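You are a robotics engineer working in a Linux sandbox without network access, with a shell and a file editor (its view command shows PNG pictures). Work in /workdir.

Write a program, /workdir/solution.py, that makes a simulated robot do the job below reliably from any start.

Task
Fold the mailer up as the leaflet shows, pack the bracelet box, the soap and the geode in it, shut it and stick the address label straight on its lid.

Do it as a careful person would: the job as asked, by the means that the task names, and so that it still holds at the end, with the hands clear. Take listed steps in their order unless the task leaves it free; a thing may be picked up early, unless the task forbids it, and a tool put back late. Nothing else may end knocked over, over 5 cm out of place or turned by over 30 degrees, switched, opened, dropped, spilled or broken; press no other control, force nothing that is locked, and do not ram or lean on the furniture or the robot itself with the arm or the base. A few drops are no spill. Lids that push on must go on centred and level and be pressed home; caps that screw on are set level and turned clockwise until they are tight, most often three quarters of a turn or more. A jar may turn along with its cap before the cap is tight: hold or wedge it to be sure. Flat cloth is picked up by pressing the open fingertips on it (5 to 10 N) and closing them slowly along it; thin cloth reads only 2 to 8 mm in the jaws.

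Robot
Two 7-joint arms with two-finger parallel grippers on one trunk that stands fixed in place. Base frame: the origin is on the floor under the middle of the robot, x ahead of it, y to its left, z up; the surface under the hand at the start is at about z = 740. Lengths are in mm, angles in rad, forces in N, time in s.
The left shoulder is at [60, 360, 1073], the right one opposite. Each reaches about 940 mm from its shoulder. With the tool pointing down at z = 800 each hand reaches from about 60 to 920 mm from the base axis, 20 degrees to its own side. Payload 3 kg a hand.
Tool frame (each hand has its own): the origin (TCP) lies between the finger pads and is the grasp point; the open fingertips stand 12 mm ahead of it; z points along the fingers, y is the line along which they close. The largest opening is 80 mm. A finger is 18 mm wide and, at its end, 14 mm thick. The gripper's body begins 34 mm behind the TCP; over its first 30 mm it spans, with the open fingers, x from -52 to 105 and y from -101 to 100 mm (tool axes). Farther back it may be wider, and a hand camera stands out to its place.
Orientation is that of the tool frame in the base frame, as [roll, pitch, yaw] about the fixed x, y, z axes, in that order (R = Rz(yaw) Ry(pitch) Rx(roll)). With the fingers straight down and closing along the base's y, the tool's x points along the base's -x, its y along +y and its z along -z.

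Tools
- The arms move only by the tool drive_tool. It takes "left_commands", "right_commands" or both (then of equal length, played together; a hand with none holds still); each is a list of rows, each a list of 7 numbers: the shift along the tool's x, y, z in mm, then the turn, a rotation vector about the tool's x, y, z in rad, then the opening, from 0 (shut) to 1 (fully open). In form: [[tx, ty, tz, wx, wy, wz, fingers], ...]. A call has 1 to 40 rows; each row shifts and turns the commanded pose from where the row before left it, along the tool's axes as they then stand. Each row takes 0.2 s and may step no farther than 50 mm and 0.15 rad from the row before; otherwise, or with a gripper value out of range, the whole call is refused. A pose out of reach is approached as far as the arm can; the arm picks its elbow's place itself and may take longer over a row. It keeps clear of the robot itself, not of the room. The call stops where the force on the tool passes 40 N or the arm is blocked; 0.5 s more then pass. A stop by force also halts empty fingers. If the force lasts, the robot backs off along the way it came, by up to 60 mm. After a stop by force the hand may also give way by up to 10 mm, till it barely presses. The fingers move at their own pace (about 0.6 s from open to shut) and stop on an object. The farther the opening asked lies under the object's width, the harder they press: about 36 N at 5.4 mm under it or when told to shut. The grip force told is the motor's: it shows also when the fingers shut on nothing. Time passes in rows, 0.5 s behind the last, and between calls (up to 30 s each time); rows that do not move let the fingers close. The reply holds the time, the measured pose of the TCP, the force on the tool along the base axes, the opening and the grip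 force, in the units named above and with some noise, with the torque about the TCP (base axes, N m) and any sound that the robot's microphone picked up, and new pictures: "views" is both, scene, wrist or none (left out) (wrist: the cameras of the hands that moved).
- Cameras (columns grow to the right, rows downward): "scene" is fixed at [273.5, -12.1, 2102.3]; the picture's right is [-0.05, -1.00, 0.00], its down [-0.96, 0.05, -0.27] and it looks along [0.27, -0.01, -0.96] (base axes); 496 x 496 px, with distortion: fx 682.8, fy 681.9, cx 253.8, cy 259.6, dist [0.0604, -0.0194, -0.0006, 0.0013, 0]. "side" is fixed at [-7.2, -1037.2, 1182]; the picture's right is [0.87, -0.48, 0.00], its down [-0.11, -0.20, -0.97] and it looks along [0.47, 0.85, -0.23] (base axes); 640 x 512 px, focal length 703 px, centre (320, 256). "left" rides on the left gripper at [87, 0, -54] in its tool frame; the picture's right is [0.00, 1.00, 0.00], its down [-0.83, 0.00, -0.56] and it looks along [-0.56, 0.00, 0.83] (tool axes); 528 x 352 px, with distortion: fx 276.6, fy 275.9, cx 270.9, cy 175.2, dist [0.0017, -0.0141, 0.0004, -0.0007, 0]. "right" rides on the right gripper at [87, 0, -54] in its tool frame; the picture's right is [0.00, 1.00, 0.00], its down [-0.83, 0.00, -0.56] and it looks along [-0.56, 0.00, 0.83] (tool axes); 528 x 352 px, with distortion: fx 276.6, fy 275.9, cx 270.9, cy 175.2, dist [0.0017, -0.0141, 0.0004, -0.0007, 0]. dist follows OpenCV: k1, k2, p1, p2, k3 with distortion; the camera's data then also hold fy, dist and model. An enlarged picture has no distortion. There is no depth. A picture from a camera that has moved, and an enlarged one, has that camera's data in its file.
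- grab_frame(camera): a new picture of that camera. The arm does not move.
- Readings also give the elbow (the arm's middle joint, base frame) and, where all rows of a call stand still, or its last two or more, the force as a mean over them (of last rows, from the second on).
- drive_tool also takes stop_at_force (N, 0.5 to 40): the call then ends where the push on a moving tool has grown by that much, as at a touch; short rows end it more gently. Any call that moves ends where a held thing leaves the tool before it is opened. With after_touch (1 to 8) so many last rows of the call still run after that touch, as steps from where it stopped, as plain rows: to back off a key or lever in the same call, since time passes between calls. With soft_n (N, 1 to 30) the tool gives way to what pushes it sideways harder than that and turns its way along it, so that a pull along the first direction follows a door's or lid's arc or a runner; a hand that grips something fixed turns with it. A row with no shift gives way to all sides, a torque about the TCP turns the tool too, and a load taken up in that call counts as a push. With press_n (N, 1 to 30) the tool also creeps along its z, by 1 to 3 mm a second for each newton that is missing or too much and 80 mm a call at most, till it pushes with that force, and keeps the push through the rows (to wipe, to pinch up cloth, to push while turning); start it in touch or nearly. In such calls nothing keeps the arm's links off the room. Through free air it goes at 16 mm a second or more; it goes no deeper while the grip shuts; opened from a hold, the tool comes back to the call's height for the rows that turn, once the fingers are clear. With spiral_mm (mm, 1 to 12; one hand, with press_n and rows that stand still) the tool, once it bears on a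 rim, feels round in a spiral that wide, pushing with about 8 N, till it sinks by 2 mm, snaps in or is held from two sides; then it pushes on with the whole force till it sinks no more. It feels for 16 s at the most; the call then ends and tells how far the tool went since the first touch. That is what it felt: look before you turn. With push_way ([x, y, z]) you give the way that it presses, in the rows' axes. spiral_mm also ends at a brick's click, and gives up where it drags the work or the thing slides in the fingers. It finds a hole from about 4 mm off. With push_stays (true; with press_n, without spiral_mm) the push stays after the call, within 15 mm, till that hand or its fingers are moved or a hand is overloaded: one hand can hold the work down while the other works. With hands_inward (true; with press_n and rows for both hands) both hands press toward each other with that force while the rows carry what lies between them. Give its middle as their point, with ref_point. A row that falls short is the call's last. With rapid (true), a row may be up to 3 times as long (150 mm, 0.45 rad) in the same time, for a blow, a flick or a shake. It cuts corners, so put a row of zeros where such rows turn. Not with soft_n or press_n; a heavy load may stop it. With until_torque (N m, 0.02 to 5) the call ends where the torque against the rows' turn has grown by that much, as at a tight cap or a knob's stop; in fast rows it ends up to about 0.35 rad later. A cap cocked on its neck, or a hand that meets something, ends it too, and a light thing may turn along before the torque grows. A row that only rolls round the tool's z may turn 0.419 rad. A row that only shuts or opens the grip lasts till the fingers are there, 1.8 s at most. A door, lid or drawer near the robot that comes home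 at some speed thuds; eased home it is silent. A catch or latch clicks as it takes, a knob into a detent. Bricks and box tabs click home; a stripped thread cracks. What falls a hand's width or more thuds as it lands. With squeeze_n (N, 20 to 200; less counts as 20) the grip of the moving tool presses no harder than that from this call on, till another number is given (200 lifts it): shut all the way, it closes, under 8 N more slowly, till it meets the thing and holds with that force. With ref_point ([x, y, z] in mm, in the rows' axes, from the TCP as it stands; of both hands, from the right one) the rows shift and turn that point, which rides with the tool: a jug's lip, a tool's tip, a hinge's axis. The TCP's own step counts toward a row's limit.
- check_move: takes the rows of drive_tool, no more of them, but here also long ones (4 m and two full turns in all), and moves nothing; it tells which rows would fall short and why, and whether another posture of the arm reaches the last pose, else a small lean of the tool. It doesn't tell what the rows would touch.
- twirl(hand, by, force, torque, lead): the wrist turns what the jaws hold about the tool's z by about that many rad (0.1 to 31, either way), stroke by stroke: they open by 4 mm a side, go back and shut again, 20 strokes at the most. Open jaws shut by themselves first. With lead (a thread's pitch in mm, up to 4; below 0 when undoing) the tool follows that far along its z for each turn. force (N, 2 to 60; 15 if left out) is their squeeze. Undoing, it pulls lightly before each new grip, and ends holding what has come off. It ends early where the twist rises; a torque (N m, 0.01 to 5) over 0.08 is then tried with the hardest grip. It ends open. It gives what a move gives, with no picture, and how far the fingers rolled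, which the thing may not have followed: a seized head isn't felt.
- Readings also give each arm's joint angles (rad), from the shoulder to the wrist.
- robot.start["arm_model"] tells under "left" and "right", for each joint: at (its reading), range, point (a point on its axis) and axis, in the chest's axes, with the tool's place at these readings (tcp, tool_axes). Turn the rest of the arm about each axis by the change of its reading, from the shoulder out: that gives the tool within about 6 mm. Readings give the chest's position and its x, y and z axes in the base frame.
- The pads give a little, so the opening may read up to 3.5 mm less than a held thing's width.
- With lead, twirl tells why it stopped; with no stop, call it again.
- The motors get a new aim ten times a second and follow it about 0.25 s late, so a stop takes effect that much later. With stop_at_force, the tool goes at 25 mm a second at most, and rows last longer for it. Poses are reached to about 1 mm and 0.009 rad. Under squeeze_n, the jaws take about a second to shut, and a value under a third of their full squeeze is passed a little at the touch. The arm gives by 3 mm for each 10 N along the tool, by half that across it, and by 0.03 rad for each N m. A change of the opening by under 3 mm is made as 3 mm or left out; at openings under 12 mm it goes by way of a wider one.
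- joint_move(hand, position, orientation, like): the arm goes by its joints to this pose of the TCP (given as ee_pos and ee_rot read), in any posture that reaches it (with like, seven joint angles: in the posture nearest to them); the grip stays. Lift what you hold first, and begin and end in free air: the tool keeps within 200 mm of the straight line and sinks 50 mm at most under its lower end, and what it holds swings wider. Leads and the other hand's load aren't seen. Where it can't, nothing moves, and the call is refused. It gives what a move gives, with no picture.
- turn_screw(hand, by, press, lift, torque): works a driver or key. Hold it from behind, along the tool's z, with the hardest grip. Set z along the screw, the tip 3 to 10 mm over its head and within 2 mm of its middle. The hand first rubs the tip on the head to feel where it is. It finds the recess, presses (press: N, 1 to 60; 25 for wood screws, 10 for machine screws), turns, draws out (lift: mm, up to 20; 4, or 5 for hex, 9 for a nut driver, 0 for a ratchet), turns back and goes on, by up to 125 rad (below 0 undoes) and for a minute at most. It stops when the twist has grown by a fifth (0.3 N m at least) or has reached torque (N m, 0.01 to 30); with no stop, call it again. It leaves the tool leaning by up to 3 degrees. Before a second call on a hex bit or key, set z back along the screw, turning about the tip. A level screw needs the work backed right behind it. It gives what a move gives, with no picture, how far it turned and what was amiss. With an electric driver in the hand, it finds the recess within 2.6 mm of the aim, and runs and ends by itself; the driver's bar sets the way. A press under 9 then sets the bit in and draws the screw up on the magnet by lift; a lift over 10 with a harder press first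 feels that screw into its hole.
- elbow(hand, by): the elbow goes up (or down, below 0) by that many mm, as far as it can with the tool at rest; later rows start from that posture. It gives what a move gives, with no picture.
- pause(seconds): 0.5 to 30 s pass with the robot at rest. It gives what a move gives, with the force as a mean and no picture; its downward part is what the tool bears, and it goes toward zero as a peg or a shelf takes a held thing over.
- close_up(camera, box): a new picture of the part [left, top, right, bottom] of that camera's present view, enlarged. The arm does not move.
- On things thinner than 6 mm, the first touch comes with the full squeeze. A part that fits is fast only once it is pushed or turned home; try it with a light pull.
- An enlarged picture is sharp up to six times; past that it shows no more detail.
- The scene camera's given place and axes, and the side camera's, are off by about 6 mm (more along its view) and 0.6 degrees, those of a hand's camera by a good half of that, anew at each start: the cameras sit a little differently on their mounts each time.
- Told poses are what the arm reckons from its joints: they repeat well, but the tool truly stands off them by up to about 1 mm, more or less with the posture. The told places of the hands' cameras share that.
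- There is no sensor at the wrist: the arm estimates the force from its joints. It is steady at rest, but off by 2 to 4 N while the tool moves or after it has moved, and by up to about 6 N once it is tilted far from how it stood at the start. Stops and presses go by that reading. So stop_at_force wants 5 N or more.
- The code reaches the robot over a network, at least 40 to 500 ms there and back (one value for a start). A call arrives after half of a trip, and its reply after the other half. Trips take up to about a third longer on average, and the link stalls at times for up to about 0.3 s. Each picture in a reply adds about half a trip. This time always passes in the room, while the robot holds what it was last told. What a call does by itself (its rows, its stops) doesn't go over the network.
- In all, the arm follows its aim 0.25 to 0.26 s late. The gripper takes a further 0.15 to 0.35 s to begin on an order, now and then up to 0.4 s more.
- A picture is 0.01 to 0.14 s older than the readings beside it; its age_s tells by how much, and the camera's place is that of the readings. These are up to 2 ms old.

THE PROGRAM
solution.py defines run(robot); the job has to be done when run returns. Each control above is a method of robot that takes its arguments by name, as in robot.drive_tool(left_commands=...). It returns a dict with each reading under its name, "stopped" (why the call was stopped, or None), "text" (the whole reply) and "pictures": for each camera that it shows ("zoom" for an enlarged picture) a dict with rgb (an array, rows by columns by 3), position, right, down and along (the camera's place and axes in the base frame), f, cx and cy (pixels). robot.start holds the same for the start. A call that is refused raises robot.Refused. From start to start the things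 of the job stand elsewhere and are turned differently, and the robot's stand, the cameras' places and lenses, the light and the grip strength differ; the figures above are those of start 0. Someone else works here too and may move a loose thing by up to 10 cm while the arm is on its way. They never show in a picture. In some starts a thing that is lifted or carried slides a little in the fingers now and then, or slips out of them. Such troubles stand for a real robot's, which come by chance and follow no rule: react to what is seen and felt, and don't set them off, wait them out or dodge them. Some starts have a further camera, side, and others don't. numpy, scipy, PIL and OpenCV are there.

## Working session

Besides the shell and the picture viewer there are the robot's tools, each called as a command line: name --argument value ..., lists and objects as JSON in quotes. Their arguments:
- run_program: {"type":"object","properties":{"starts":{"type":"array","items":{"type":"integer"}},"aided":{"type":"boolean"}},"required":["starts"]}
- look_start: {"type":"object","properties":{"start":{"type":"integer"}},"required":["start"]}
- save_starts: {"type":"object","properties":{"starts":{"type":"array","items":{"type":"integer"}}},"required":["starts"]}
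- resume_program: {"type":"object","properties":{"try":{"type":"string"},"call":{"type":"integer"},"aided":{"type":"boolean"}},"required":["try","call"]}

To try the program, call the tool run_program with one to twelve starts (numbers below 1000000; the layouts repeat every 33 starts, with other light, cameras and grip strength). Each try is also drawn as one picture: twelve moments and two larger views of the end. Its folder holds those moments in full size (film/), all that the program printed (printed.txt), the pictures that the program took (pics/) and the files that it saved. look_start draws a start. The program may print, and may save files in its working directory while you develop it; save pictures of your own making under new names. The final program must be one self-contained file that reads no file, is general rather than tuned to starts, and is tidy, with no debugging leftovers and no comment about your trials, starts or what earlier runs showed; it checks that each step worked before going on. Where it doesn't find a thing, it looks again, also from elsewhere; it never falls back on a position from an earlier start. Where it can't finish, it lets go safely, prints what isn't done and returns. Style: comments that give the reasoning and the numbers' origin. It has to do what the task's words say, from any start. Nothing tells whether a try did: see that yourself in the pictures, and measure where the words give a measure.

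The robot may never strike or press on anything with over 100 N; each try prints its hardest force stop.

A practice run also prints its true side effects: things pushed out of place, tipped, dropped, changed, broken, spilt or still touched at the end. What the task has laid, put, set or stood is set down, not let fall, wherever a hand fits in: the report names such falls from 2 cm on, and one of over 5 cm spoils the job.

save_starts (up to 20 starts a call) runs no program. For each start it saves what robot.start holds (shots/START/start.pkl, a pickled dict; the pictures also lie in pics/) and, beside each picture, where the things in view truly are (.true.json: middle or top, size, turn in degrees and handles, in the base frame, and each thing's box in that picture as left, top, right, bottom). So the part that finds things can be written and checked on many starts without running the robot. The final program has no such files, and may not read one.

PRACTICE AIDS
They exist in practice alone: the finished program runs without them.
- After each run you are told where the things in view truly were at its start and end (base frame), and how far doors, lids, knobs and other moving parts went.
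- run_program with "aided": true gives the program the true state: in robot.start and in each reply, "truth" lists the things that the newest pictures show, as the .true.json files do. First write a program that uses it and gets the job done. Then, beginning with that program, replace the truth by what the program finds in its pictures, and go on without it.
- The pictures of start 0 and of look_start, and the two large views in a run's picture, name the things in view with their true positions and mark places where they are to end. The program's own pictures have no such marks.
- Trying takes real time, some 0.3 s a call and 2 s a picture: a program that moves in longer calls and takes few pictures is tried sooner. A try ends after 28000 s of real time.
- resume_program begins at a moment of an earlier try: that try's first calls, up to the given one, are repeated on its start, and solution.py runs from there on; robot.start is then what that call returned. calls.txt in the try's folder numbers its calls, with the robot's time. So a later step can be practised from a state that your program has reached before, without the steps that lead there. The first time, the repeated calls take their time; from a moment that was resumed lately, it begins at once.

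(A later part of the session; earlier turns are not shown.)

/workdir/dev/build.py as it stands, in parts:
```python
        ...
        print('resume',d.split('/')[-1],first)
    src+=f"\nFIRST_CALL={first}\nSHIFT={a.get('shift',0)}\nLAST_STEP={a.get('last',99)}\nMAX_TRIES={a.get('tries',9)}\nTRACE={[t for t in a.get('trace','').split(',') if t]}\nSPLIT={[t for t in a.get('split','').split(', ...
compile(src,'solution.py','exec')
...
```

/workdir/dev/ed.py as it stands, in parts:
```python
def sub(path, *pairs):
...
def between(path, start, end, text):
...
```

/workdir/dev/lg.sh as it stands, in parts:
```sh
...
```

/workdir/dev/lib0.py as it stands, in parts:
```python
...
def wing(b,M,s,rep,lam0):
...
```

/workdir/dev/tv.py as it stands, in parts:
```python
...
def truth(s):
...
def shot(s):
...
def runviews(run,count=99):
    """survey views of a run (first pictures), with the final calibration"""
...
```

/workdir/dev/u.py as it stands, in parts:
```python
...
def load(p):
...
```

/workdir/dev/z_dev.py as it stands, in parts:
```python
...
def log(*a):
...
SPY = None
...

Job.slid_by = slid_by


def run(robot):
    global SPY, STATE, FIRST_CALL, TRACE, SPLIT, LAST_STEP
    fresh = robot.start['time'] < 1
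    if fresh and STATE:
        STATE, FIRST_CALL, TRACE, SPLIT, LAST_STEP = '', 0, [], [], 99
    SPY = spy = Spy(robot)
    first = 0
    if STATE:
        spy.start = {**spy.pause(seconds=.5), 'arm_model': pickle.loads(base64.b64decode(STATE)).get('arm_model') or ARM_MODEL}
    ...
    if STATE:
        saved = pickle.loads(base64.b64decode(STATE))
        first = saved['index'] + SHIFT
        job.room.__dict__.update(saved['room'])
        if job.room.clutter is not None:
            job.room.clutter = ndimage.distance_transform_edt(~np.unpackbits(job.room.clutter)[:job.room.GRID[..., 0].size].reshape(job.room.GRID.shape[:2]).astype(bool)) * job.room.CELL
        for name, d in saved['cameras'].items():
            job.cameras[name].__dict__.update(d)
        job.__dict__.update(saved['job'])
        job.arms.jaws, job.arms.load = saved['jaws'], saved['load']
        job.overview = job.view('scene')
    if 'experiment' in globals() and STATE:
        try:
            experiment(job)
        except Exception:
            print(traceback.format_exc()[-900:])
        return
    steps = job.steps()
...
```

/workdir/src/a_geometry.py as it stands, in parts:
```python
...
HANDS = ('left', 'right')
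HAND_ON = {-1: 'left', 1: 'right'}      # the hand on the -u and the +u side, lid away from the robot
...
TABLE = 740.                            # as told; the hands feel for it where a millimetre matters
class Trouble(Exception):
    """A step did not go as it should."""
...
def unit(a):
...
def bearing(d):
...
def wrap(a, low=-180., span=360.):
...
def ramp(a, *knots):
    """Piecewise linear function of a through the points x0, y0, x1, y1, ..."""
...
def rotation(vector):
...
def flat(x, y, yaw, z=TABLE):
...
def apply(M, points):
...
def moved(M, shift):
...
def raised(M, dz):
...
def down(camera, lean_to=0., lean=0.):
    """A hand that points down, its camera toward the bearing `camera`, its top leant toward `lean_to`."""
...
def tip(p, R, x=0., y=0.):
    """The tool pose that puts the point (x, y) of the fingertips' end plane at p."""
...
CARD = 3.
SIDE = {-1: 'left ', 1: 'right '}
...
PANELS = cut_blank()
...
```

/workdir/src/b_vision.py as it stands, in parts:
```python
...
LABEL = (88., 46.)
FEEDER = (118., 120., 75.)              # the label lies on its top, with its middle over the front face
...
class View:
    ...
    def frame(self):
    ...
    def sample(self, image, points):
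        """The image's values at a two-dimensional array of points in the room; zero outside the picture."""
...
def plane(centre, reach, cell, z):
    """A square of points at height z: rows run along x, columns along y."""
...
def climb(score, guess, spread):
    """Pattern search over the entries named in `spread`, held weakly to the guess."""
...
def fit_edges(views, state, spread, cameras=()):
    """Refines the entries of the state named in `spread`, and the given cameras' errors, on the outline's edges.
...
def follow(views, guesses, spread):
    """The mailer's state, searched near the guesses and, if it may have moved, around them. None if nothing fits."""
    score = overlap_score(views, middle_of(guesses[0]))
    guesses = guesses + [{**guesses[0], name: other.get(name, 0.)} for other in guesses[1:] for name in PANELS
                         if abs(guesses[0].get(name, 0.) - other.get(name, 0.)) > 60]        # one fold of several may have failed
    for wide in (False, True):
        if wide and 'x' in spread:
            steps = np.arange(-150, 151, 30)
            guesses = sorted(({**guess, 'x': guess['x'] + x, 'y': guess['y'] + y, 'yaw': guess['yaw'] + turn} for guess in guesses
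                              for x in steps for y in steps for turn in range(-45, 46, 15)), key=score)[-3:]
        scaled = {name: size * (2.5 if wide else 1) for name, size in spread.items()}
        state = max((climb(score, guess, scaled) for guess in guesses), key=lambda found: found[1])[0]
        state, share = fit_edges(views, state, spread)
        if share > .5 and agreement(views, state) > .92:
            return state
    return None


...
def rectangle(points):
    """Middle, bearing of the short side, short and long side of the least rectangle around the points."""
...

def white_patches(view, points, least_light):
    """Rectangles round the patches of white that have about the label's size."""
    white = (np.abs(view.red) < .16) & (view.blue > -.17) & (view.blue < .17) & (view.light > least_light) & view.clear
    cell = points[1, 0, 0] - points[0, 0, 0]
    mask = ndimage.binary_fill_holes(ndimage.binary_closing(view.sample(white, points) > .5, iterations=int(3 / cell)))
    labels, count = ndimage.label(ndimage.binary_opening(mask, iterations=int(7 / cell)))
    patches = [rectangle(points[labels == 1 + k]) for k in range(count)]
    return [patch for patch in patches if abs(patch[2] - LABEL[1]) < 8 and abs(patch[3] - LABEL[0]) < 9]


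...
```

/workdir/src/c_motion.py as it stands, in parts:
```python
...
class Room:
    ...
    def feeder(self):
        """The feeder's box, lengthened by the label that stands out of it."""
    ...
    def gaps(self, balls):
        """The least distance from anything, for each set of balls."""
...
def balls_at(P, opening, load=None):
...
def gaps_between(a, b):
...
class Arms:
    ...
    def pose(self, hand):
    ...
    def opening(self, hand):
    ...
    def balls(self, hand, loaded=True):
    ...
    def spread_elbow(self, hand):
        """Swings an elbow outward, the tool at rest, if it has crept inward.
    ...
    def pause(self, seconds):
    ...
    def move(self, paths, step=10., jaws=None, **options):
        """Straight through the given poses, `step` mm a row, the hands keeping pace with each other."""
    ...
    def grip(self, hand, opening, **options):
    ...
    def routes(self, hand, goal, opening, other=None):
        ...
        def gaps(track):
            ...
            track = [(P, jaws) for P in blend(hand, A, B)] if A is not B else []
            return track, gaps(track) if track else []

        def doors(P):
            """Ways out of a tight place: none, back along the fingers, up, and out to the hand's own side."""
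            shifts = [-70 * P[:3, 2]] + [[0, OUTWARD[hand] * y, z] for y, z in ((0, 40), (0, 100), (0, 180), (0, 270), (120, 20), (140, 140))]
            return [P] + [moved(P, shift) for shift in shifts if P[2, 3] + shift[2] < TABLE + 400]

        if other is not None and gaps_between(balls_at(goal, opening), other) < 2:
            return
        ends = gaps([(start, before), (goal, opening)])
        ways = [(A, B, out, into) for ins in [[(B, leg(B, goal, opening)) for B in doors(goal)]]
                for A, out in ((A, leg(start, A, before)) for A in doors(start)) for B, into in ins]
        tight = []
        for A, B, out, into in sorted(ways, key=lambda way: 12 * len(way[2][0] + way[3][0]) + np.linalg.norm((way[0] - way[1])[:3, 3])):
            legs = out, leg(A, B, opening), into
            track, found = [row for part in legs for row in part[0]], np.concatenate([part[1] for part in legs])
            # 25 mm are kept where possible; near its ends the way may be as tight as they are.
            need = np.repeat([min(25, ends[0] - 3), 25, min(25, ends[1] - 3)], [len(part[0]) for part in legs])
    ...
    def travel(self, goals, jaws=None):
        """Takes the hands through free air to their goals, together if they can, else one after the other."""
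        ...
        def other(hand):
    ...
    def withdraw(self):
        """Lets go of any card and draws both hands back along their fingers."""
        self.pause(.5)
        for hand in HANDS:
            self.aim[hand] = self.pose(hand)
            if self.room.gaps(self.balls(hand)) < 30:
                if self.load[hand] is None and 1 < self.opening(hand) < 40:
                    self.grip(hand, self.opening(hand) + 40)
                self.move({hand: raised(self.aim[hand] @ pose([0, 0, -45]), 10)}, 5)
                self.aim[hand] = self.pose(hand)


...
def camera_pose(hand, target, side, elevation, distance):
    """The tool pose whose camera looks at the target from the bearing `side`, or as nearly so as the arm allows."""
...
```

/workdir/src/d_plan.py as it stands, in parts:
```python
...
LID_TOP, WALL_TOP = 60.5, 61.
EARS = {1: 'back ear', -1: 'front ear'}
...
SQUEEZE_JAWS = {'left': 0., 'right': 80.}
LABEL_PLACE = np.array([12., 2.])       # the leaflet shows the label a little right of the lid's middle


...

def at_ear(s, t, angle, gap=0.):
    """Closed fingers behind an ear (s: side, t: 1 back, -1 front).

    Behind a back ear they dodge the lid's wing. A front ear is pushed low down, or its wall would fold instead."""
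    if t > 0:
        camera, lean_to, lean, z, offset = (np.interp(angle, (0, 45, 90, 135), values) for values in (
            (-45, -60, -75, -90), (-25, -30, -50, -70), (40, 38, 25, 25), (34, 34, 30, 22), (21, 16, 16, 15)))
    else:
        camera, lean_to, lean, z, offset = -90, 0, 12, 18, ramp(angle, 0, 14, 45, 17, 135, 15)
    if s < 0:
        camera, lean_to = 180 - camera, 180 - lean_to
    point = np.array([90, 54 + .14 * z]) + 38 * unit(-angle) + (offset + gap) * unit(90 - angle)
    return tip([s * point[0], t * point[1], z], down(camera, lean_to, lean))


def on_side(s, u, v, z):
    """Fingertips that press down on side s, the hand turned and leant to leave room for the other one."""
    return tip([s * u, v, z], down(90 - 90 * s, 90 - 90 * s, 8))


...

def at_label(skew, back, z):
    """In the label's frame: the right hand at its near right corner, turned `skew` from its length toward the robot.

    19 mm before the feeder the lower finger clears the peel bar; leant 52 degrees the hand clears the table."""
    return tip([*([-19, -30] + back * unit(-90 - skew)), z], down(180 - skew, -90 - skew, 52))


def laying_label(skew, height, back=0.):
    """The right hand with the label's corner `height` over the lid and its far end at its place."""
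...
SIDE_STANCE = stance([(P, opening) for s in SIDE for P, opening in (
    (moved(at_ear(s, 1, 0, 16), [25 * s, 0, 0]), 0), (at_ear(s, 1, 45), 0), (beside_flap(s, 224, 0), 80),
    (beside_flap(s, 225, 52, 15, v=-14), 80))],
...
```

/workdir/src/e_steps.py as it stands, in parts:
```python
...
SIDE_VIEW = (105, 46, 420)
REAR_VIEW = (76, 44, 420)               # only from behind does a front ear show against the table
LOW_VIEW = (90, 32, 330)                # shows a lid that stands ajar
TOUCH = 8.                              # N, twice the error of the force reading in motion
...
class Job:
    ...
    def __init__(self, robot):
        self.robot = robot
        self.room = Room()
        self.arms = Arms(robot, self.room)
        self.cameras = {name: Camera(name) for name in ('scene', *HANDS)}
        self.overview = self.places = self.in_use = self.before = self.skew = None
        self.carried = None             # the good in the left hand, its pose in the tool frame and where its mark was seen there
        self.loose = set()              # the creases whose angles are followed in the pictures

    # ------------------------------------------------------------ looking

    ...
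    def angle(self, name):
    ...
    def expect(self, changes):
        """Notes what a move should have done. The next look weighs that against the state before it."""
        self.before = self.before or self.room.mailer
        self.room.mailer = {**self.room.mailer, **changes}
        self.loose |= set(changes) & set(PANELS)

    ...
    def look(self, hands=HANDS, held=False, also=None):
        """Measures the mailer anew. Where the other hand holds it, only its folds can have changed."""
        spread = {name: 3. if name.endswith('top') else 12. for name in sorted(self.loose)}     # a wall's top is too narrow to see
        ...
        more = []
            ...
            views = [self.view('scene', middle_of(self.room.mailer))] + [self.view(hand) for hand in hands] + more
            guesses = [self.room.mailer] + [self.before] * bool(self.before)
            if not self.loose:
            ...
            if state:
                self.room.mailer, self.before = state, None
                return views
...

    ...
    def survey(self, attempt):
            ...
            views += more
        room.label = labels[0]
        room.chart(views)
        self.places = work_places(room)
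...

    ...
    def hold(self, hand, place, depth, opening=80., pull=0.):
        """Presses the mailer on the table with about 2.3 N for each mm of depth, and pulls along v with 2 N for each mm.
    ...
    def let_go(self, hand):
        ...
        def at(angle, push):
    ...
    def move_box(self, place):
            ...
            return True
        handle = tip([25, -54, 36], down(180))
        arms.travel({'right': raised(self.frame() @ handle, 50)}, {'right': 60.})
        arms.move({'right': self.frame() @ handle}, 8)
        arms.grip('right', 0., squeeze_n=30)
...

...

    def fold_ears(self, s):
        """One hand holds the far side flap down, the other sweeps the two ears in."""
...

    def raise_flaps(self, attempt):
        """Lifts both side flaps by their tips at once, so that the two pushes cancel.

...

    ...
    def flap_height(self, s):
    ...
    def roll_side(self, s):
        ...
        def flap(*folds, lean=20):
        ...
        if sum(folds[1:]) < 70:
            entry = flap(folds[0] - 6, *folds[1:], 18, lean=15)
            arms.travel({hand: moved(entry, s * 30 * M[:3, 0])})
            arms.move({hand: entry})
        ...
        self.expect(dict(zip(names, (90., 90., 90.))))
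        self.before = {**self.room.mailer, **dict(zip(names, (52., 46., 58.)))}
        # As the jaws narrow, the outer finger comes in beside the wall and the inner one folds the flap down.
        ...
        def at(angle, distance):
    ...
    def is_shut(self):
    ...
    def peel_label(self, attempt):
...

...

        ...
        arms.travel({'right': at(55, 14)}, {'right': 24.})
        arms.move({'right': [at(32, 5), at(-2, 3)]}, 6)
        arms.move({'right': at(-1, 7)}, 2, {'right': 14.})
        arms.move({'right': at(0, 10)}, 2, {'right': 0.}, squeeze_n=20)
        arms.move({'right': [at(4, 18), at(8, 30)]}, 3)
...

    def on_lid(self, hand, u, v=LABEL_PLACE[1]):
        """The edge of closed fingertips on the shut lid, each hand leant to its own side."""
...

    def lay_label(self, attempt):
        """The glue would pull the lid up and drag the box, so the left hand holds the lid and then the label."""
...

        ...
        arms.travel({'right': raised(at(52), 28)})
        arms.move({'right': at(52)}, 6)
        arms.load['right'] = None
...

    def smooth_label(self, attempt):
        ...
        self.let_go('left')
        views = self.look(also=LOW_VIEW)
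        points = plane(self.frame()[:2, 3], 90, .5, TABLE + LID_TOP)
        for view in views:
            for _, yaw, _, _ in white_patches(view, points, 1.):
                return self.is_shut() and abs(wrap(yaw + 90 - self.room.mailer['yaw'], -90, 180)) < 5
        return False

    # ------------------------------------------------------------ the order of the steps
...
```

```bash
cd /workdir && for r in 083/4 083/11 083/18 085/14 085/9; do echo $r; W=150 dev/lg.sh $r 22 23 | sed -n '3,12p'; done; sed -n '/^65[3-9]\|^66[0-2]/p' runs/083_start4/calls.txt | cut -c1-200
```

```text
083/4
651 1863 travel 26 |r [392 -450 837.2] F[0 -1 1] o23.1 e274
652 1864 move 11 |r [381 -394 824.9] F[1 -1 3] o23.1 e280
653 1865 move 3 |r [381 -395 829.3] F[-2 -1 2] o14.3
654 1866 move 2 |r [382 -396 832.6] F[1 0 2] o0.7
655 1867 move 8 |r [383 -404 852.2] F[0 -2 1] o0.7 e273
656 1868 move 20 |r [387 -427 932.3] F[0 -1 0] o0.7 e257
 RESULT True
==== 23 lay the label on the lid (from call 657, 1198 s, real 1355 s)
659 1886>1477 travel 10 |l [480 159 842.3] F[0 0 0] o13.9 e269
660 1886>1478 land 3 |l [479 159 818.9] F[3 1 -2] o0.0
083/11
610 1863 travel 21 |r [467 -407 835.9] F[-1 3 0] o23.8 e272
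611 1864 move 10 |r [472 -352 825.3] F[0 -1 0] o24.1 e277
612 1865 move 3 |r [472 -352 828.8] F[0 2 -1] o13.9
613 1866 move 2 |r [473 -354 831.9] F[0 2 -1] o0.3
614 1867 move 8 |r [472 -361 852.5] F[0 1 0] o0.3 e270
615 1868 move 20 |r [470 -384 931.2] F[1 3 1] o0.3 e250
 RESULT True
==== 23 lay the label on the lid (from call 616, 1020 s, real 1192 s)
618 1886>1477 travel 10 |l [581 132 842.6] F[1 2 4] o13.9 e241
619 1886>1478 land 3 |l [579 135 819.1] F[1 1 4] o0.0
083/18
665 1863 travel 20 |r [538 -407 836.1] F[-2 1 -1] o24.0 e-94f
666 1863 travel joint_move |r [538 -407 836.4] F[-1 0 -4] o24.0 e-72f
667 1864 move 10 |r [537 -352 825.1] F[-2 -1 0] o24.3 e-91f
668 1865 move 3 |r [538 -352 829.1] F[-1 1 -1] o14.3
669 1866 move 2 |r [537 -352 832.9] F[-3 4 1] o0.5
670 1867 move 8 |r [538 -361 851.9] F[-1 3 -2] o0.5 e-90f
671 1868 move 20 |r [538 -384 931.5] F[-1 1 -1] o0.5 e-76f
 RESULT True
==== 23 lay the label on the lid (from call 672, 1156 s, real 1310 s)
674 1886>1477 travel 10 |l [531 158 841.8] F[-1 -3 0] o0.0 e257
085/14
703 1889 travel 21 |r [417 -386 835.6] F[1 0 1] o24.1 e261f
704 1890 move 11 |r [403 -332 826 ] F[0 -5 0] o24.8 e268f
705 1891 move 3 |r [402 -331 829.8] F[0 1 0] o13.6
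706 1892 move 2 |r [402 -331 833 ] F[1 2 2] o0.3
707 1893 move 8 |r [405 -340 852.5] F[1 -1 0] o0.3 e260f
708 1894 move 20 |r [409 -362 932.7] F[0 0 -1] o0.3 e241f
 RESULT True
==== 23 lay the label on the lid (from call 709, 1191 s, real 1493 s)
711 1912>1501 travel 10 |l [534 185 842.2] F[-2 -1 0] o13.9 e281
712 1912>1502 land 3 |l [535 184 818.9] F[-1 1 1] o0.0
085/9
596 1889 travel 20 |r [574 -315 836.8] F[-1 -1 0] o22.9 e-31
597 1890 move 11 |r [565 -261 825.5] F[-1 -6 0] o23.1 e-27
598 1891 move 3 |r [565 -260 829.2] F[-1 -2 -1] o14.3
599 1892 move 2 |r [565 -260 832.3] F[-1 -1 0] o0.0
600 1893 move 8 |r [566 -269 852.1] F[-2 -1 0] o0.3 e-24
601 1894 move 20 |r [570 -291 932.4] F[0 0 0] o0.3 e-17
 RESULT True
==== 23 lay the label on the lid (from call 602, 1084 s, real 1364 s)
604 1912>1501 travel 10 |l [537 256 843.] F[-1 0 1] o34.3 e306f
605 1912>1502 land 3 |l [537 256 819 ] F[0 -1 0] o5.5
653 1189.0 s drive_tool
654 1190.7 s drive_tool
655 1193.0 s drive_tool
656 1197.8 s drive_tool
657 1198.1 s close_up
658 1198.6 s check_move
659 1201.4 s drive_tool
660 1202.8 s drive_tool
661 1205.0 s drive_tool
662 1205.3 s check_move
```

```bash
cd /workdir && cat > /tmp/ed1.py <<'E'
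exec(open('/workdir/dev/ed.py').read())
between('d','def at_ear(','def on_side(','''def behind_ear(s, angle, gap=0.):
    """Closed fingers behind the back ear on side s, leant so as to dodge the lid's wing."""
    camera, lean_to, lean, z, offset = (np.interp(angle, (0, 45, 90, 135), values) for values in (
        (-45, -60, -75, -90), (-25, -30, -50, -70), (40, 38, 25, 25), (34, 34, 30, 22), (21, 16, 16, 15)))
    if s < 0:
        camera, lean_to = 180 - camera, 180 - lean_to
    u, v = np.array([90, 54 + .14 * z]) + 38 * unit(-angle) + (offset + gap) * unit(90 - angle)
    return tip([s * u, v, z], down(camera, lean_to, lean))


def astride_ear(s, angle):
    """Fingers astride the front ear on side s, near its tip so that they clear the wall when it is overfolded.

    They hold the wall 5 degrees off square, which keeps the ear's lower edge off the base."""
    way = 90 - s * (90 - angle)
    return pose([s * 90, -54, CARD / 2], rotation([5, 0, 0])) @ tip([*(38 * unit(way)), 30], down(way + 180))


''')
sub('d',("(moved(at_ear(s, 1, 0, 16), [25 * s, 0, 0]), 0), (at_ear(s, 1, 45), 0)","(moved(behind_ear(s, 0, 16), [25 * s, 0, 0]), 0), (behind_ear(s, 45), 0)"))
between('e','    def fold_ears(self, s):','    def raise_flaps(','''    def hold_flap(self, s):
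        self.hold(HAND_ON[s], self.frame() @ tip([s * 178, 0, CARD], down(90 - 90 * s)), 12)

    def fold_ears(self, s):
        """One hand holds the far side flap down, the other folds the two ears in."""
        self.hold_flap(-s)
        for name, fold in ((SIDE[s] + 'back ear', self.push_back_ear), (SIDE[s] + 'front ear', self.turn_front_ear)):
            if name not in self.creased or self.angle(name) < 72:
                fold(s, name)
                self.creased.add(name)
                self.look([HAND_ON[s]])
        self.let_go(HAND_ON[-s])
        return min(self.angle(SIDE[s] + name) for name in EARS.values()) > 72

    def push_back_ear(self, s, name):
        arms, M, hand = self.arms, self.frame(), HAND_ON[s]
        first = max(0., self.angle(name) - 15)
        start = M @ behind_ear(s, first, 16)
        arms.travel({hand: moved(start, s * 25 * M[:3, 0])}, {hand: 0.})
        arms.move({hand: start})
        self.expect({name: 82.})
        arms.move({hand: [M @ behind_ear(s, angle) for angle in np.linspace(first, 140, 11)]})
        arms.pause(5)
        arms.move({hand: [M @ behind_ear(s, angle) for angle in (125, 110, 95, 80, 65)]})
        arms.move({hand: moved(arms.aim[hand], s * 40 * M[:3, 0] + [0, 0, 60])})

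    def turn_front_ear(self, s, name):
        """A push on a front ear would fold its wall instead, so it is pinched and turned about its crease."""
        arms, M, hand = self.arms, self.frame(), HAND_ON[s]
        first = np.clip(self.angle(name), 0, 70)
        arms.travel({hand: raised(M @ astride_ear(s, first), 40)}, {hand: 70.})
        arms.move({hand: M @ astride_ear(s, first)}, 8)
        arms.grip(hand, 0., squeeze_n=20)
        if arms.opening(hand) < 1:
            raise Trouble(f'the {name} is not in the jaws')
        self.expect({name: 85.})
        arms.move({hand: [M @ astride_ear(s, angle) for angle in np.linspace(first, 144, 14)]})
        arms.pause(5)
        arms.move({hand: [M @ astride_ear(s, angle) for angle in (130, 115, 100, 88)]})
        arms.grip(hand, 30.)
        arms.move({hand: raised(arms.aim[hand], 45)})

''')
sub('e',
 ("self.overview = self.places = self.in_use = self.before = self.skew = None","self.overview = self.places = self.in_use = self.skew = None\n        self.others = []                # what the mailer's state would be if the last moves have failed"),
 ("        self.loose = set()              # the creases whose angles are followed in the pictures\n","        self.loose = set()              # the creases whose angles are followed in the pictures\n        self.creased = set()            # the ears that have been overfolded for the full time\n"),
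 ("self.before = self.before or self.room.mailer","self.others = self.others or [self.room.mailer]"),
 ("[self.room.mailer] + [self.before] * bool(self.before)","[self.room.mailer] + self.others"),
 ("self.room.mailer, self.before = state, None","self.room.mailer, self.others = state, []"),
 ("self.before = {**self.room.mailer, **dict(zip(names, (52., 46., 58.)))}","self.others.append({**self.room.mailer, **dict(zip(names, (52., 46., 58.)))})       # rolled and sprung open"),
 ("REAR_VIEW = (76, 44, 420)               # only from behind does a front ear show against the table\n",""),
 ("        handle = tip([25, -54, 36], down(180))\n","        handle = tip([25, -54, 36], down(180))\n        arms.spread_elbow('left')\n"),
 ("            entry = flap(folds[0] - 6, *folds[1:], 18, lean=15)\n","            # Under a low flap the hand leans less, or its outer finger would meet the table.\n            entry = flap(folds[0] - 6, *folds[1:], 18, lean=ramp(self.flap_height(s), 35, 0, 65, 15))\n"),
 ("        arms.move({'right': [at(32, 5), at(-2, 3)]}, 6)\n        arms.move({'right': at(-1, 7)}, 2, {'right': 14.})\n",
  "        arms.move({'right': [at(32, 2), at(-2, -1.5)]}, 6)        # the lower finger passes 4 mm under the label's edge\n        arms.move({'right': at(-1.5, 4)}, 2)\n        arms.move({'right': at(-1, 7)}, 2, {'right': 14.})\n"),
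)
sub('c',
 ("        if other is not None and gaps_between(balls_at(goal, opening), other) < 2:\n            return\n",
  "        balls = balls_at(goal, opening)\n        if (balls[:, 2] - balls[:, 3]).min() < TABLE or other is not None and gaps_between(balls, other) < 2:\n            return\n"),
 ("""        \"\"\"Lets go of any card and draws both hands back along their fingers.\"\"\"
        self.pause(.5)
        for hand in HANDS:
            self.aim[hand] = self.pose(hand)
            if self.room.gaps(self.balls(hand)) < 30:
                if self.load[hand] is None and 1 < self.opening(hand) < 40:
                    self.grip(hand, self.opening(hand) + 40)
                self.move({hand: raised(self.aim[hand] @ pose([0, 0, -45]), 10)}, 5)
                self.aim[hand] = self.pose(hand)
""","""        \"\"\"Lets go of any card, draws the hands back along their fingers and swings the elbows out of each other's way.\"\"\"
        self.pause(.5)
        self.aim = {hand: self.pose(hand) for hand in HANDS}
        for hand in sorted(HANDS, key=lambda hand: -self.room.gaps(self.balls(hand))):
            if self.room.gaps(self.balls(hand)) < 30:
                if self.load[hand] is None and 1 < self.opening(hand) < 40:
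                    self.grip(hand, self.opening(hand) + 40)
                self.move({hand: raised(self.aim[hand] @ pose([0, 0, -45]), 10)}, 5)
            self.spread_elbow(hand)
            self.aim[hand] = self.pose(hand)
"""))
E
python3 /tmp/ed1.py && grep -n "at_ear\|self.before\|REAR_VIEW" src/*.py; W=200 dev/lg.sh 085/9 23 24; ls runs/085_start9/pics | tail -8
```

```text
==== 23 lay the label on the lid (from call 602, 1084 s, real 1364 s)
604 1912>1501 travel 10 |l [537 256 843.] F[-1 0 1] o34.3 e306f
605 1912>1502 land 3 |l [537 256 819 ] F[0 -1 0] o5.5
606 1912>1502 land 7 |l [536 257 813.7] F[1 -1 11] o0.0 e306f
608 1913 travel 29 |r [517 147 886.4] F[-1 -1 0] o0.3 e-10
609 1914 move 5 |r [519 147 859.5] F[-1 0 1] o0.3
610 1916 move 18 |r [519 129 825.6] F[-2 0 1] o0.3 e-12
611 1918 move 10 |l [538 204 827 ] F[0 1 -1] o0.0 e302f
612 1919 land 1 |l [538 205 818.9] F[0 0 -1] o0.0
613 1919 land 7 |l [537 204 814.3] F[1 -3 13] o0.0 e302f
614 1920 move 2 |r [519 129 827.4] F[-2 0 1] o13.3
615 1921 move 20 |r [520 99.3 827.6] F[-2 -1 1] o13.3 e-11
616 1922 move 4 |r [520 89.7 862.6] F[-1 0 0] o13.3
617 1923>1511>1508 move 2 |l [537 205 815.4] F[0 0 -1] o0.0
618 1923>1512 move 3 |l [537 204 841.4] F[1 0 -2] o0.0
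 RESULT True
==== 24 smooth the label down (from call 618, 1120 s, real 1446 s)
 LOOK x=536(-1.3) y=182(-1.9) yaw=-89 F=90 B=90 L=92 T=90 lbe=90 lfe=90 lw=87(-2.9) lo=90 lt=93 li=87 rbe=90 rfe=90 rw=90 ro=90 rt=93(+4.1) ri=87(-3.3) [0.2s 0.97]
625 1930>1501 travel 10 |l [536 256 842 ] F[0 -1 0] o35.5 e305f
626 1930>1502 land 3 |l [537 257 819.7] F[0 -1 -1] o7.2
627 1930>1502 land 9 |l [535 258 813.5] F[1 -1 18] o0.0 e307f
629 1933 travel 13 |r [536 213 829.9] F[-1 0 1] o20.5 e-18
630 1934 feel 2 |r [537 213 819 ] F[0 -1 1] o0.0
631 1934 feel 6 |r [537 211 814.2] F[-1 -1 4] o0.0 e-16
632 1935 move 18 |r [537 127 814.1] F[-1 6 7] o0.0 e-13
633 1936 move 4 |r [538 125 829.2] F[0 0 0] o0.0
635 1933 travel 13 |r [524 212 829.1] F[-1 0 1] o0.0 e-18
636 1934 feel 2 |r [524 213 819.7] F[0 -1 2] o0.0
637 1934 feel 6 |r [524 213 813.6] F[0 0 3] o0.0 e-15
638 1935 move 18 |r [524 127 813.6] F[-2 4 5] o0.0 e-12
639 1936 move 4 |r [524 125 830.8] F[0 -1 0] o0.0
641 1933 travel 13 |r [550 214 830.8] F[0 -1 2] o0.0 e-16
642 1934 feel 2 |r [549 213 818.9] F[-1 -2 1] o0.0
643 1934 feel 6 |r [549 213 814.8] F[0 1 6] o0.0 e-15
644 1935 move 18 |r [550 126 814.5] F[-1 4 5] o0.0 e-11
645 1936 move 4 |r [550 124 829.7] F[-1 -1 0] o0.0
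646 1937>1511>1508 move 2 |l [535 259 814.9] F[1 -1 0] o0.0
647 1937>1512 move 3 |l [535 259 841.1] F[0 0 0] o0.0
 LOOK x=536(-0.9) y=182(-1.9) yaw=-89 F=90 B=90 L=90 T=90 lbe=90 lfe=90 lw=87(-2.9) lo=90 lt=93 li=87 rbe=90 rfe=90 rw=90 ro=90 rt=93(+4.1) ri=87(-3.3) [0.3s 0.98]
 RESULT True
707_right.json
707_right.png
710_zoom.json
710_zoom.png
711_left.json
711_left.png
712_right.json
712_right.png
```

```bash
cd /workdir && cat > /tmp/ed1.py <<'E'
exec(open('/workdir/dev/ed.py').read())
s=open('/workdir/src/b_vision.py').read()
s=s[:s.index('def white_patches(')]+'''def white_patches(view, frame, reach, least_light=1.):
    """Poses, in a frame's plane, of the patches of white that have about the label's size: x runs along the short side."""
    white = (np.abs(view.red) < .16) & (view.blue > -.17) & (view.blue < .17) & (view.light > least_light) & view.clear
    cell = 2. if reach > 150 else .5
    points = plane((0, 0), reach, cell, 0)
    mask = ndimage.binary_closing(view.sample(white, apply(frame, points)) > .5, iterations=int(3 / cell))     # over the print
    labels, count = ndimage.label(ndimage.binary_opening(ndimage.binary_fill_holes(mask), iterations=int(7 / cell)))
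    patches = [rectangle(points[labels == 1 + k]) for k in range(count)]
    return [flat(*centre, yaw, 0) for centre, yaw, short, long in patches if abs(short - LABEL[1]) < 8 and abs(long - LABEL[0]) < 9]


def find_label(view, near=(620, -280), reach=360):
    """The pose of the label on its feeder, x pointing into the feeder. None if it is not seen whole."""
    level = flat(*near, 0, TABLE + FEEDER[2])
    dark = (view.light < .95) & (view.blue > -.05) & (view.red < .08) & (view.red > -.3)
    for patch in white_patches(view, level, reach, 1.2):
        for frame in (level @ patch, level @ patch @ flat(0, 0, 180, 0)):
            if view.sample(dark, apply(frame, plane((68, 0), 36, 6., 0))).mean() > .75:
                return frame
    return None

'''
open('/workdir/src/b_vision.py','w').write(s)
sub('d',("""def at_label(skew, back, z):""","""def at_label(skew, back, z, lean=52):"""),("down(180 - skew, -90 - skew, 52))","down(180 - skew, -90 - skew, lean))"),
 ("LABEL_PLACE = np.array([12., 2.])       # the leaflet shows the label a little right of the lid's middle\n",
  "LABEL_PLACE = np.array([10., 2.])       # the leaflet shows the label a little right of the lid's middle\nLABEL_ON_LID = flat(*LABEL_PLACE, 90, LID_TOP)\n"))
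between('e','    def lay_label(self, attempt):','        arms.move({\'right\': at(52)}, 6)','''    def label_on_lid(self, views):
        """How the label lies off its place on the lid, or None if it is not there."""
        return next((patch for view in views for patch in white_patches(view, self.frame() @ LABEL_ON_LID, 90)), None)

    def label_in_hand(self):
        """How the label sits in the right hand's fingers, off the way it was meant to be pinched."""
        meant = self.arms.pose('right') @ np.linalg.inv(at_label(self.skew, 2, 0, 90))
        for side, elevation in ((90, 48), (120, 55), (70, 40)):
            self.arms.travel({'left': camera_pose('left', meant[:3, 3], side, elevation, 270)}, {'left': 80.})
            for patch in white_patches(self.view('left'), meant, 75):
                return patch
        raise Trouble('the label is not seen in the fingers')

    def lay_label(self, attempt):
        """The glue would pull the lid up and drag the box, so the left hand holds the lid and then the label."""
        arms = self.arms
        if self.label_on_lid(self.look(['left'])) is not None and arms.load['right'] is None:
            return True
        arms.travel({'right': raised(self.frame() @ laying_label(self.skew, 52), 28)})
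        M = self.frame() @ LABEL_ON_LID @ np.linalg.inv(LABEL_ON_LID @ self.label_in_hand())

        def at(*place):
            return M @ laying_label(self.skew, *place)
        self.hold('left', self.on_lid('left', -72), 5, 0.)
        arms.move({'right': raised(at(52), 28)}, 6)
''')
sub('e',("""        views = self.look(also=LOW_VIEW)
        points = plane(self.frame()[:2, 3], 90, .5, TABLE + LID_TOP)
        for view in views:
            for _, yaw, _, _ in white_patches(view, points, 1.):
                return self.is_shut() and abs(wrap(yaw + 90 - self.room.mailer['yaw'], -90, 180)) < 5
        return False
""","""        label = self.label_on_lid(self.look(also=LOW_VIEW))
        return self.is_shut() and label is not None and abs(bearing(label[:, 0])) < 5
"""))
sub('/workdir/dev/z_dev.py',("Job.slid_by = slid_by\n","""Job.slid_by = slid_by
_patches = white_patches


def white_patches(view, frame, reach, least_light=1.):
    found = _patches(view, frame, reach, least_light)
    if least_light == 1.:
        t = SPY.truth.get('address label', {})
        log('   LOOK label', view.camera.name, view.meta['pic'], [(p[:2, 3], round(bearing(p[:, 0]), 1)) for p in found], 'frame', frame[:3, 3], round(bearing(frame[:, 1])), 'true', t.get('centre'), t.get('yaw'), t.get('tilt'))
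    return found
"""),
("        job.__dict__.update(saved['job'])\n","        job.__dict__.update(saved['job'])\n"))
E
python3 /tmp/ed1.py && cat > /tmp/c.py <<'E'
exec(open('dev/tv.py').read())
for s in range(20):
    vs,t,st=shot(s); L=[find_label(v) for v in vs]; tt=t['address label']
    print(s,[None if l is None else (np.r_[l[:2,3]-tt['centre'][:2],wrap(bearing(l[:,0])-tt['yaw']-90)]).round(0).tolist() for l in L])
E
python3 /tmp/c.py | head -8; python3 dev/build.py
```

```text
0 [None, None, None]
1 [None, None, [-0.0, -0.0, 1.0]]
2 [[13.0, 21.0, 0.0], None, [4.0, 1.0, -1.0]]
3 [[-390.0, 114.0, -105.0], None, [3.0, -2.0, -0.0]]
4 [None, None, None]
5 [None, None, [-1.0, -5.0, -2.0]]
6 [None, [407.0, 338.0, -89.0], None]
7 [None, None, None]
```

```bash
cd /workdir && cat > /tmp/c.py <<'E'
exec(open('dev/tv.py').read())
import os
for d in sorted(glob.glob('runs/0[6-8]*/state_1.pkl')):
    run=d.split('/')[1].replace('_start','/')
    if not os.path.exists(d.replace('state_1','state_0')) or int(run[:3])<69: continue
    try: vs,st=runviews(run,14)
    except Exception as e: continue
    tt=truth(int(run.split('/')[1]))['address label']
    L=[(i,v.camera.name[0],find_label(v)) for i,v in enumerate(vs)]
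    print(run,' '.join(f"{i}{c}:"+('ok' if np.linalg.norm(l[:2,3]-tt['centre'][:2])<6 else str((l[:2,3]-tt['centre'][:2]).round(0))) for i,c,l in L if l is not None))
E
python3 /tmp/c.py
```

```text
069/14 0s:ok 7l:ok
069/3 0s:ok 2r:ok 7l:ok 11l:ok 13s:ok
070/11 2r:ok 4r:ok 7l:ok 11l:ok
070/14 0s:ok 7l:ok
070/18 2r:ok
070/3 0s:ok 2r:ok 7l:ok 11l:ok 13s:ok
082/11 2r:ok 4r:ok 7l:ok 11l:ok
082/18 2r:ok 3l:ok 9l:[-6.  7.]
083/0 0s:ok 2r:ok 3l:ok 7l:ok 8r:ok 11l:ok
083/11 2r:ok 4r:ok 7l:ok 11l:ok
083/14 0s:ok 7l:ok
083/18 2r:ok
083/4 2r:ok 7l:ok 11l:ok
085/0 0s:ok 2r:ok 3l:ok 7l:ok 8r:ok 11l:ok
085/1 0s:ok 2r:ok 3l:ok 8r:ok
085/14 0s:ok 2r:ok
085/8 0s:ok 2r:ok
085/9 2r:ok 3l:[-2.  8.] 8r:[-2.  9.]
```

```bash
cd /workdir && cat > /tmp/ed1.py <<'E'
exec(open('/workdir/dev/ed.py').read())
sub('e',("        room.label = labels[0]\n","        room.label = max(labels, key=lambda a: sum(np.linalg.norm((a - b)[:2, 3]) < 25 for b in labels))      # most views agree on it\n"))
E
python3 /tmp/ed1.py; python3 dev/build.py run=085/1 step=7 last=10 trace=turn_front_ear,push_back_ear
```

```text
resume 085_start1 222
```

resume_program --try "085_start1" --call 222 --aided true

```text
start 1: the program ran to its end; ended at 726 s after 227 calls; force stops 0; side effects: none; picture: runs/086_start1/film.png
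truly, at the start (base frame, mm): mailer middle [531.0, 26.0, 741.0], turned -97.0 degrees; bracelet box middle [527.0, 279.0, 751.0], turned 149.0 degrees; mailer inside top [535.0, 26.0, 743.0], turned -97.0 degrees; soap middle [760.0, 242.0, 749.0], turned 47.0 degrees; geode middle [527.0, 407.0, 749.0], turned -61.0 degrees; address label middle [671.0, -230.0, 815.0], turned -121.0 degrees; mailer right outer wall middle [516.0, -96.0, 741.0], turned to 0.0 degrees (shut 90.0, open 0.0); mailer right wall top middle [513.0, -128.0, 741.0], turned to 0.0 degrees (shut 90.0, open 0.0); mailer right inner wall middle [509.0, -159.0, 741.0], turned to 0.0 degrees (shut 90.0, open 0.0); mailer right back ear middle [599.0, -96.0, 741.0], turned to 0.0 degrees (shut 90.0, open 0.0); mailer right front ear middle [436.0, -77.0, 741.0], turned to -0.0 degrees (shut 90.0, open 0.0); mailer right lid wing middle [683.0, -96.0, 741.0], turned to 0.0 degrees (shut 90.0, open 0.0); mailer back wall middle [613.0, 16.0, 741.0], turned to -0.0 degrees (shut 90.0, open 0.0); mailer left inner wall middle [553.0, 211.0, 741.0], turned to -0.0 degrees (shut 90.0, open 0.0); mailer front wall middle [449.0, 36.0, 741.0], turned to -0.0 degrees (shut 90.0, open 0.0); label feeder middle [722.0, -261.0, 777.0], turned -121.0 degrees
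truly, at the end (base frame, mm): mailer middle [604.0, 160.0, 741.0], turned -94.0 degrees; bracelet box middle [786.0, 370.0, 749.0], turned 90.0 degrees; mailer inside top [608.0, 160.0, 743.0], turned -94.0 degrees; soap middle [781.0, 487.0, 749.0], turned 0.0 degrees; geode middle [676.0, 435.0, 749.0], turned 166.0 degrees; address label middle [671.0, -230.0, 815.0], turned -121.0 degrees; mailer right lid wing middle [675.0, 51.0, 847.0], turned to 0.1 degrees (shut 90.0, open 0.0); mailer tuck flap middle [706.0, 153.0, 920.0], turned to 21.1 degrees (shut 90.0, open 0.0); mailer right wall top middle [597.0, 70.0, 800.0], turned to 89.0 degrees (shut 90.0, open 0.0); mailer left lid wing middle [690.0, 257.0, 847.0], turned to -1.5 degrees (shut 90.0, open 0.0); mailer lid middle [682.0, 154.0, 847.0], turned to -22.6 degrees (shut 90.0, open 0.0); mailer left inner wall middle [617.0, 340.0, 775.0], turned to 1.2 degrees (shut 90.0, open 0.0); mailer right outer wall middle [597.0, 67.0, 771.0], turned to 89.5 degrees (shut 90.0, open 0.0); mailer right inner wall middle [597.0, 74.0, 771.0], turned to 90.2 degrees (shut 90.0, open 0.0); mailer right front ear middle [567.0, 72.0, 769.0], turned to 89.5 degrees (shut 90.0, open 0.0); mailer right back ear middle [628.0, 68.0, 770.0], turned to 89.4 degrees (shut 90.0, open 0.0)
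truly, parts that move: mailer right outer wall turns from 90 (shut) to 0 (open) degrees: 0 at the start, 0 to 90.4 on the way, 89.5 at the end; mailer right wall top turns from 90 (shut) to 0 (open) degrees: 0 at the start, -0.3 to 99.1 on the way, 89 at the end; mailer right inner wall turns from 90 (shut) to 0 (open) degrees: 0 at the start, 0 to 108.1 on the way, 90.2 at the end; mailer right back ear turns from 90 (shut) to 0 (open) degrees: 0 at the start, 0 to 135.4 on the way, 89.4 at the end; mailer right front ear turns from 90 (shut) to 0 (open) degrees: -0 at the start, -5.8 to 139.9 on the way, 89.5 at the end; mailer right lid wing turns from 90 (shut) to 0 (open) degrees: 0 at the start, 0 to 0.1 on the way, 0.1 at the end; mailer back wall turns from 90 (shut) to 0 (open) degrees: -0 at the start, -0 to 133.6 on the way, 87.8 at the end; mailer left inner wall turns from 90 (shut) to 0 (open) degrees: -0 at the start, -0 to 10.4 on the way, 1.2 at the end
roll the right wall: not right yet
roll the right wall: not right yet
roll the right wall: not right yet
FAILED at 10 roll the right wall
449 calls, 725 s, real 550 s
```

```bash
cd /workdir && W=150 dev/lg.sh 086/1 7 | head -50; W=200 dev/lg.sh 086/1 | sed -n '/==== 8/,$p'
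```

```text
==== 7 fold the right ears (from call 224, 358 s, real 0 s)
226 1632>1628>1508 travel 26 |l [580 337 783.2] F[-3 0 2] o79.8 e120
227 1632>1628>1509 land 3 |l [579 338 760.1] F[-1 0 1] o79.8
228 1632>1628>1509 land 12 |l [578 337 755 ] F[-3 1 29] o79.6 e119
230 1635>1645 travel 40 |r [610 18.3 844.1] F[0 -1 -1] o0.0 e14
231 true x=580 y=162 yaw=-88 lfe=-1
232 1635>1645 travel 30 |r [671 -1.1 783 ] F[1 -1 0] o0.0 e113
233 true x=580 y=162 yaw=-88 lfe=-1
234 1635>1646 move 3 |r [672 25.4 782.6] F[0 0 2] o0.0
235 true x=580 y=162 yaw=-88 lfe=-1 rbe=1
236 1635>1648 move 22 |r [596 88.2 772.7] F[-1 0 1] o0.0 e-124
237 true x=580 y=162 yaw=-88 B=79 lfe=-1 rbe=135 rfe=-1
238 1635>1649 pause pause |l [578 337 755 ] F[-2 1 29] o79.6 e119 |r [596 88. 773 ] F[-1 0 2] o0.0 e-124
239 1635>1650 move 10 |r [606 34.7 781.9] F[0 -1 2] o0.0 e33
240 true x=580 y=162 yaw=-88 lfe=-1 rbe=78 rfe=-1
241 1635>1651 move 8 |r [606 -4.7 841 ] F[-1 0 -1] o0.0 e23
242 true x=580 y=162 yaw=-88 lfe=-1 rbe=78
 LOOK x=580 y=161(-1.3) yaw=-88 F=80 B=69 L=-17 T=21 rbe=82 [0.5s 0.99]
248 1635>1657 travel 32 |r [528 31. 822.4] F[0 0 1] o69.7 e-91
249 true x=580 y=162 yaw=-88 lfe=-1 rbe=78 rfe=-1
250 1635>1658 move 5 |r [527 31.4 783 ] F[0 -1 0] o69.7
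251 true x=580 y=162 yaw=-88 lfe=-1 rbe=78 rfe=-1
252 1635>1659 grip 1 |r [526 31.4 783.7] F[1 2 1] o2.9
253 true x=580 y=162 yaw=-88 lfe=-1 lo=-1 rbe=78
254 1635>1663 move 27 |r [547 99.3 785.6] F[-1 -8 1] o3.4 e-12
255 true x=580 y=162 yaw=-88 F=83 lfe=-1 rbe=78 rfe=140
256 1635>1664 pause pause |l [578 337 755 ] F[-2 1 29] o79.6 e119 |r [547 99.3 785.6] F[-1 -7 2] o3.4 e-12
257 1635>1665 move 12 |r [563 69.6 787.6] F[-2 -3 -1] o2.9 e-43
258 true x=580 y=162 yaw=-88 F=84 lfe=-1 rbe=78 rfe=88
259 1635>1666 grip 1 |r [562 70.5 786.9] F[-1 1 1] o29.9
260 true x=580 y=162 yaw=-88 F=80 lfe=-1 rbe=78 rfe=82
261 1635>1667 move 5 |r [562 69.1 831.4] F[-2 1 1] o29.9
262 true x=580 y=162 yaw=-88 F=80 lfe=-1 rbe=78 rfe=82
 LOOK x=580 y=161(-1.4) yaw=-88 F=80 B=70 L=-18 T=21 rbe=82 rfe=85 [0.6s 0.99]
267 1638>1518>1515 move 4 |l [578 337 756.3] F[-2 1 0] o79.8
268 1638>1519 move 3 |l [578 337 782.2] F[-2 1 1] o79.8
 RESULT True
==== 8 fold the left ears @268 443s
 LOOK x=579(-1.4) y=160(-1.8) yaw=-88 F=80 B=67 L=-18 T=21 lbe=83 rbe=83(+5.1) rfe=86(+4.4) [0.99]
 LOOK x=580(-1.1) y=159(-2.1) yaw=-88 F=80 B=67 L=-19 T=21 lbe=83 lfe=85 rbe=86(+7.8) rfe=88(+5.9) [0.99]
==== 9 raise the side flaps @312 519s
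 LOOK x=581 y=157(-1.6) yaw=-88 F=80 B=67 L=-17 T=21 lbe=84 lfe=84(+3.1) lo=31 lt=10 li=-1 rbe=82 rfe=87(+5.7) ro=30 rt=10 [0.99]
==== 10 roll the right wall @331 558s
365 609s roll_side:1771 move 2 |r [576.5 67.2 766.2] F[-3 -2 17] o13.5 heard: click, click
 LOOK x=587 y=158 yaw=-90 F=87 B=88 L=-23 T=21 lbe=87 lfe=84 lo=21 lt=11(+3.3) li=2 rbe=83 rfe=83(-6.8) ro=96(+7.0) rt=10(-77.7) ri=90 [0.99]
 RESULT False
 LOOK x=594 y=160 yaw=-93 F=89 B=87 L=-22 T=21 lbe=87 lfe=84 lo=16 lt=12 rbe=82(-7.2) rfe=83(-6.8) ro=97(+7.2) rt=10(-79.5) ri=90 [0.98]
 RESULT False
 LOOK x=604 y=160 yaw=-94 F=89 B=87 L=-22 T=21 lbe=87 lfe=84 lo=15 lt=14 li=1 rbe=83(-6.8) rfe=83(-6.3) ro=96(+6.9) rt=10(-78.9) ri=90 [0.99]
 RESULT False
```

```bash
cd /workdir && cat > /tmp/ed1.py <<'E'
exec(open('/workdir/dev/ed.py').read())
sub('b',("""    guesses = guesses + [{**guesses[0], name: other.get(name, 0.)} for other in guesses[1:] for name in PANELS
                         if abs(guesses[0].get(name, 0.) - other.get(name, 0.)) > 60]        # one fold of several may have failed
""",""),
("""        state = max((climb(score, guess, scaled) for guess in guesses), key=lambda found: found[1])[0]
        state, share = fit_edges(views, state, spread)
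""","""        states, scores = zip(*(climb(score, guess, scaled) for guess in guesses))
        # Card before card does not show in the outline, so the first guess wins unless another is clearly better.
        state, share = fit_edges(views, states[np.argmax(scores) if max(scores) > scores[0] + 60 else 0], spread)
"""),
("for x in steps for y in steps for turn in range(-45, 46, 15)), key=score)[-3:]","for x in steps for y in steps for turn in range(-45, 46, 15)), key=score)[:-4:-1]"))
E
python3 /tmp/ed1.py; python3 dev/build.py
```

```text
(no output)
```

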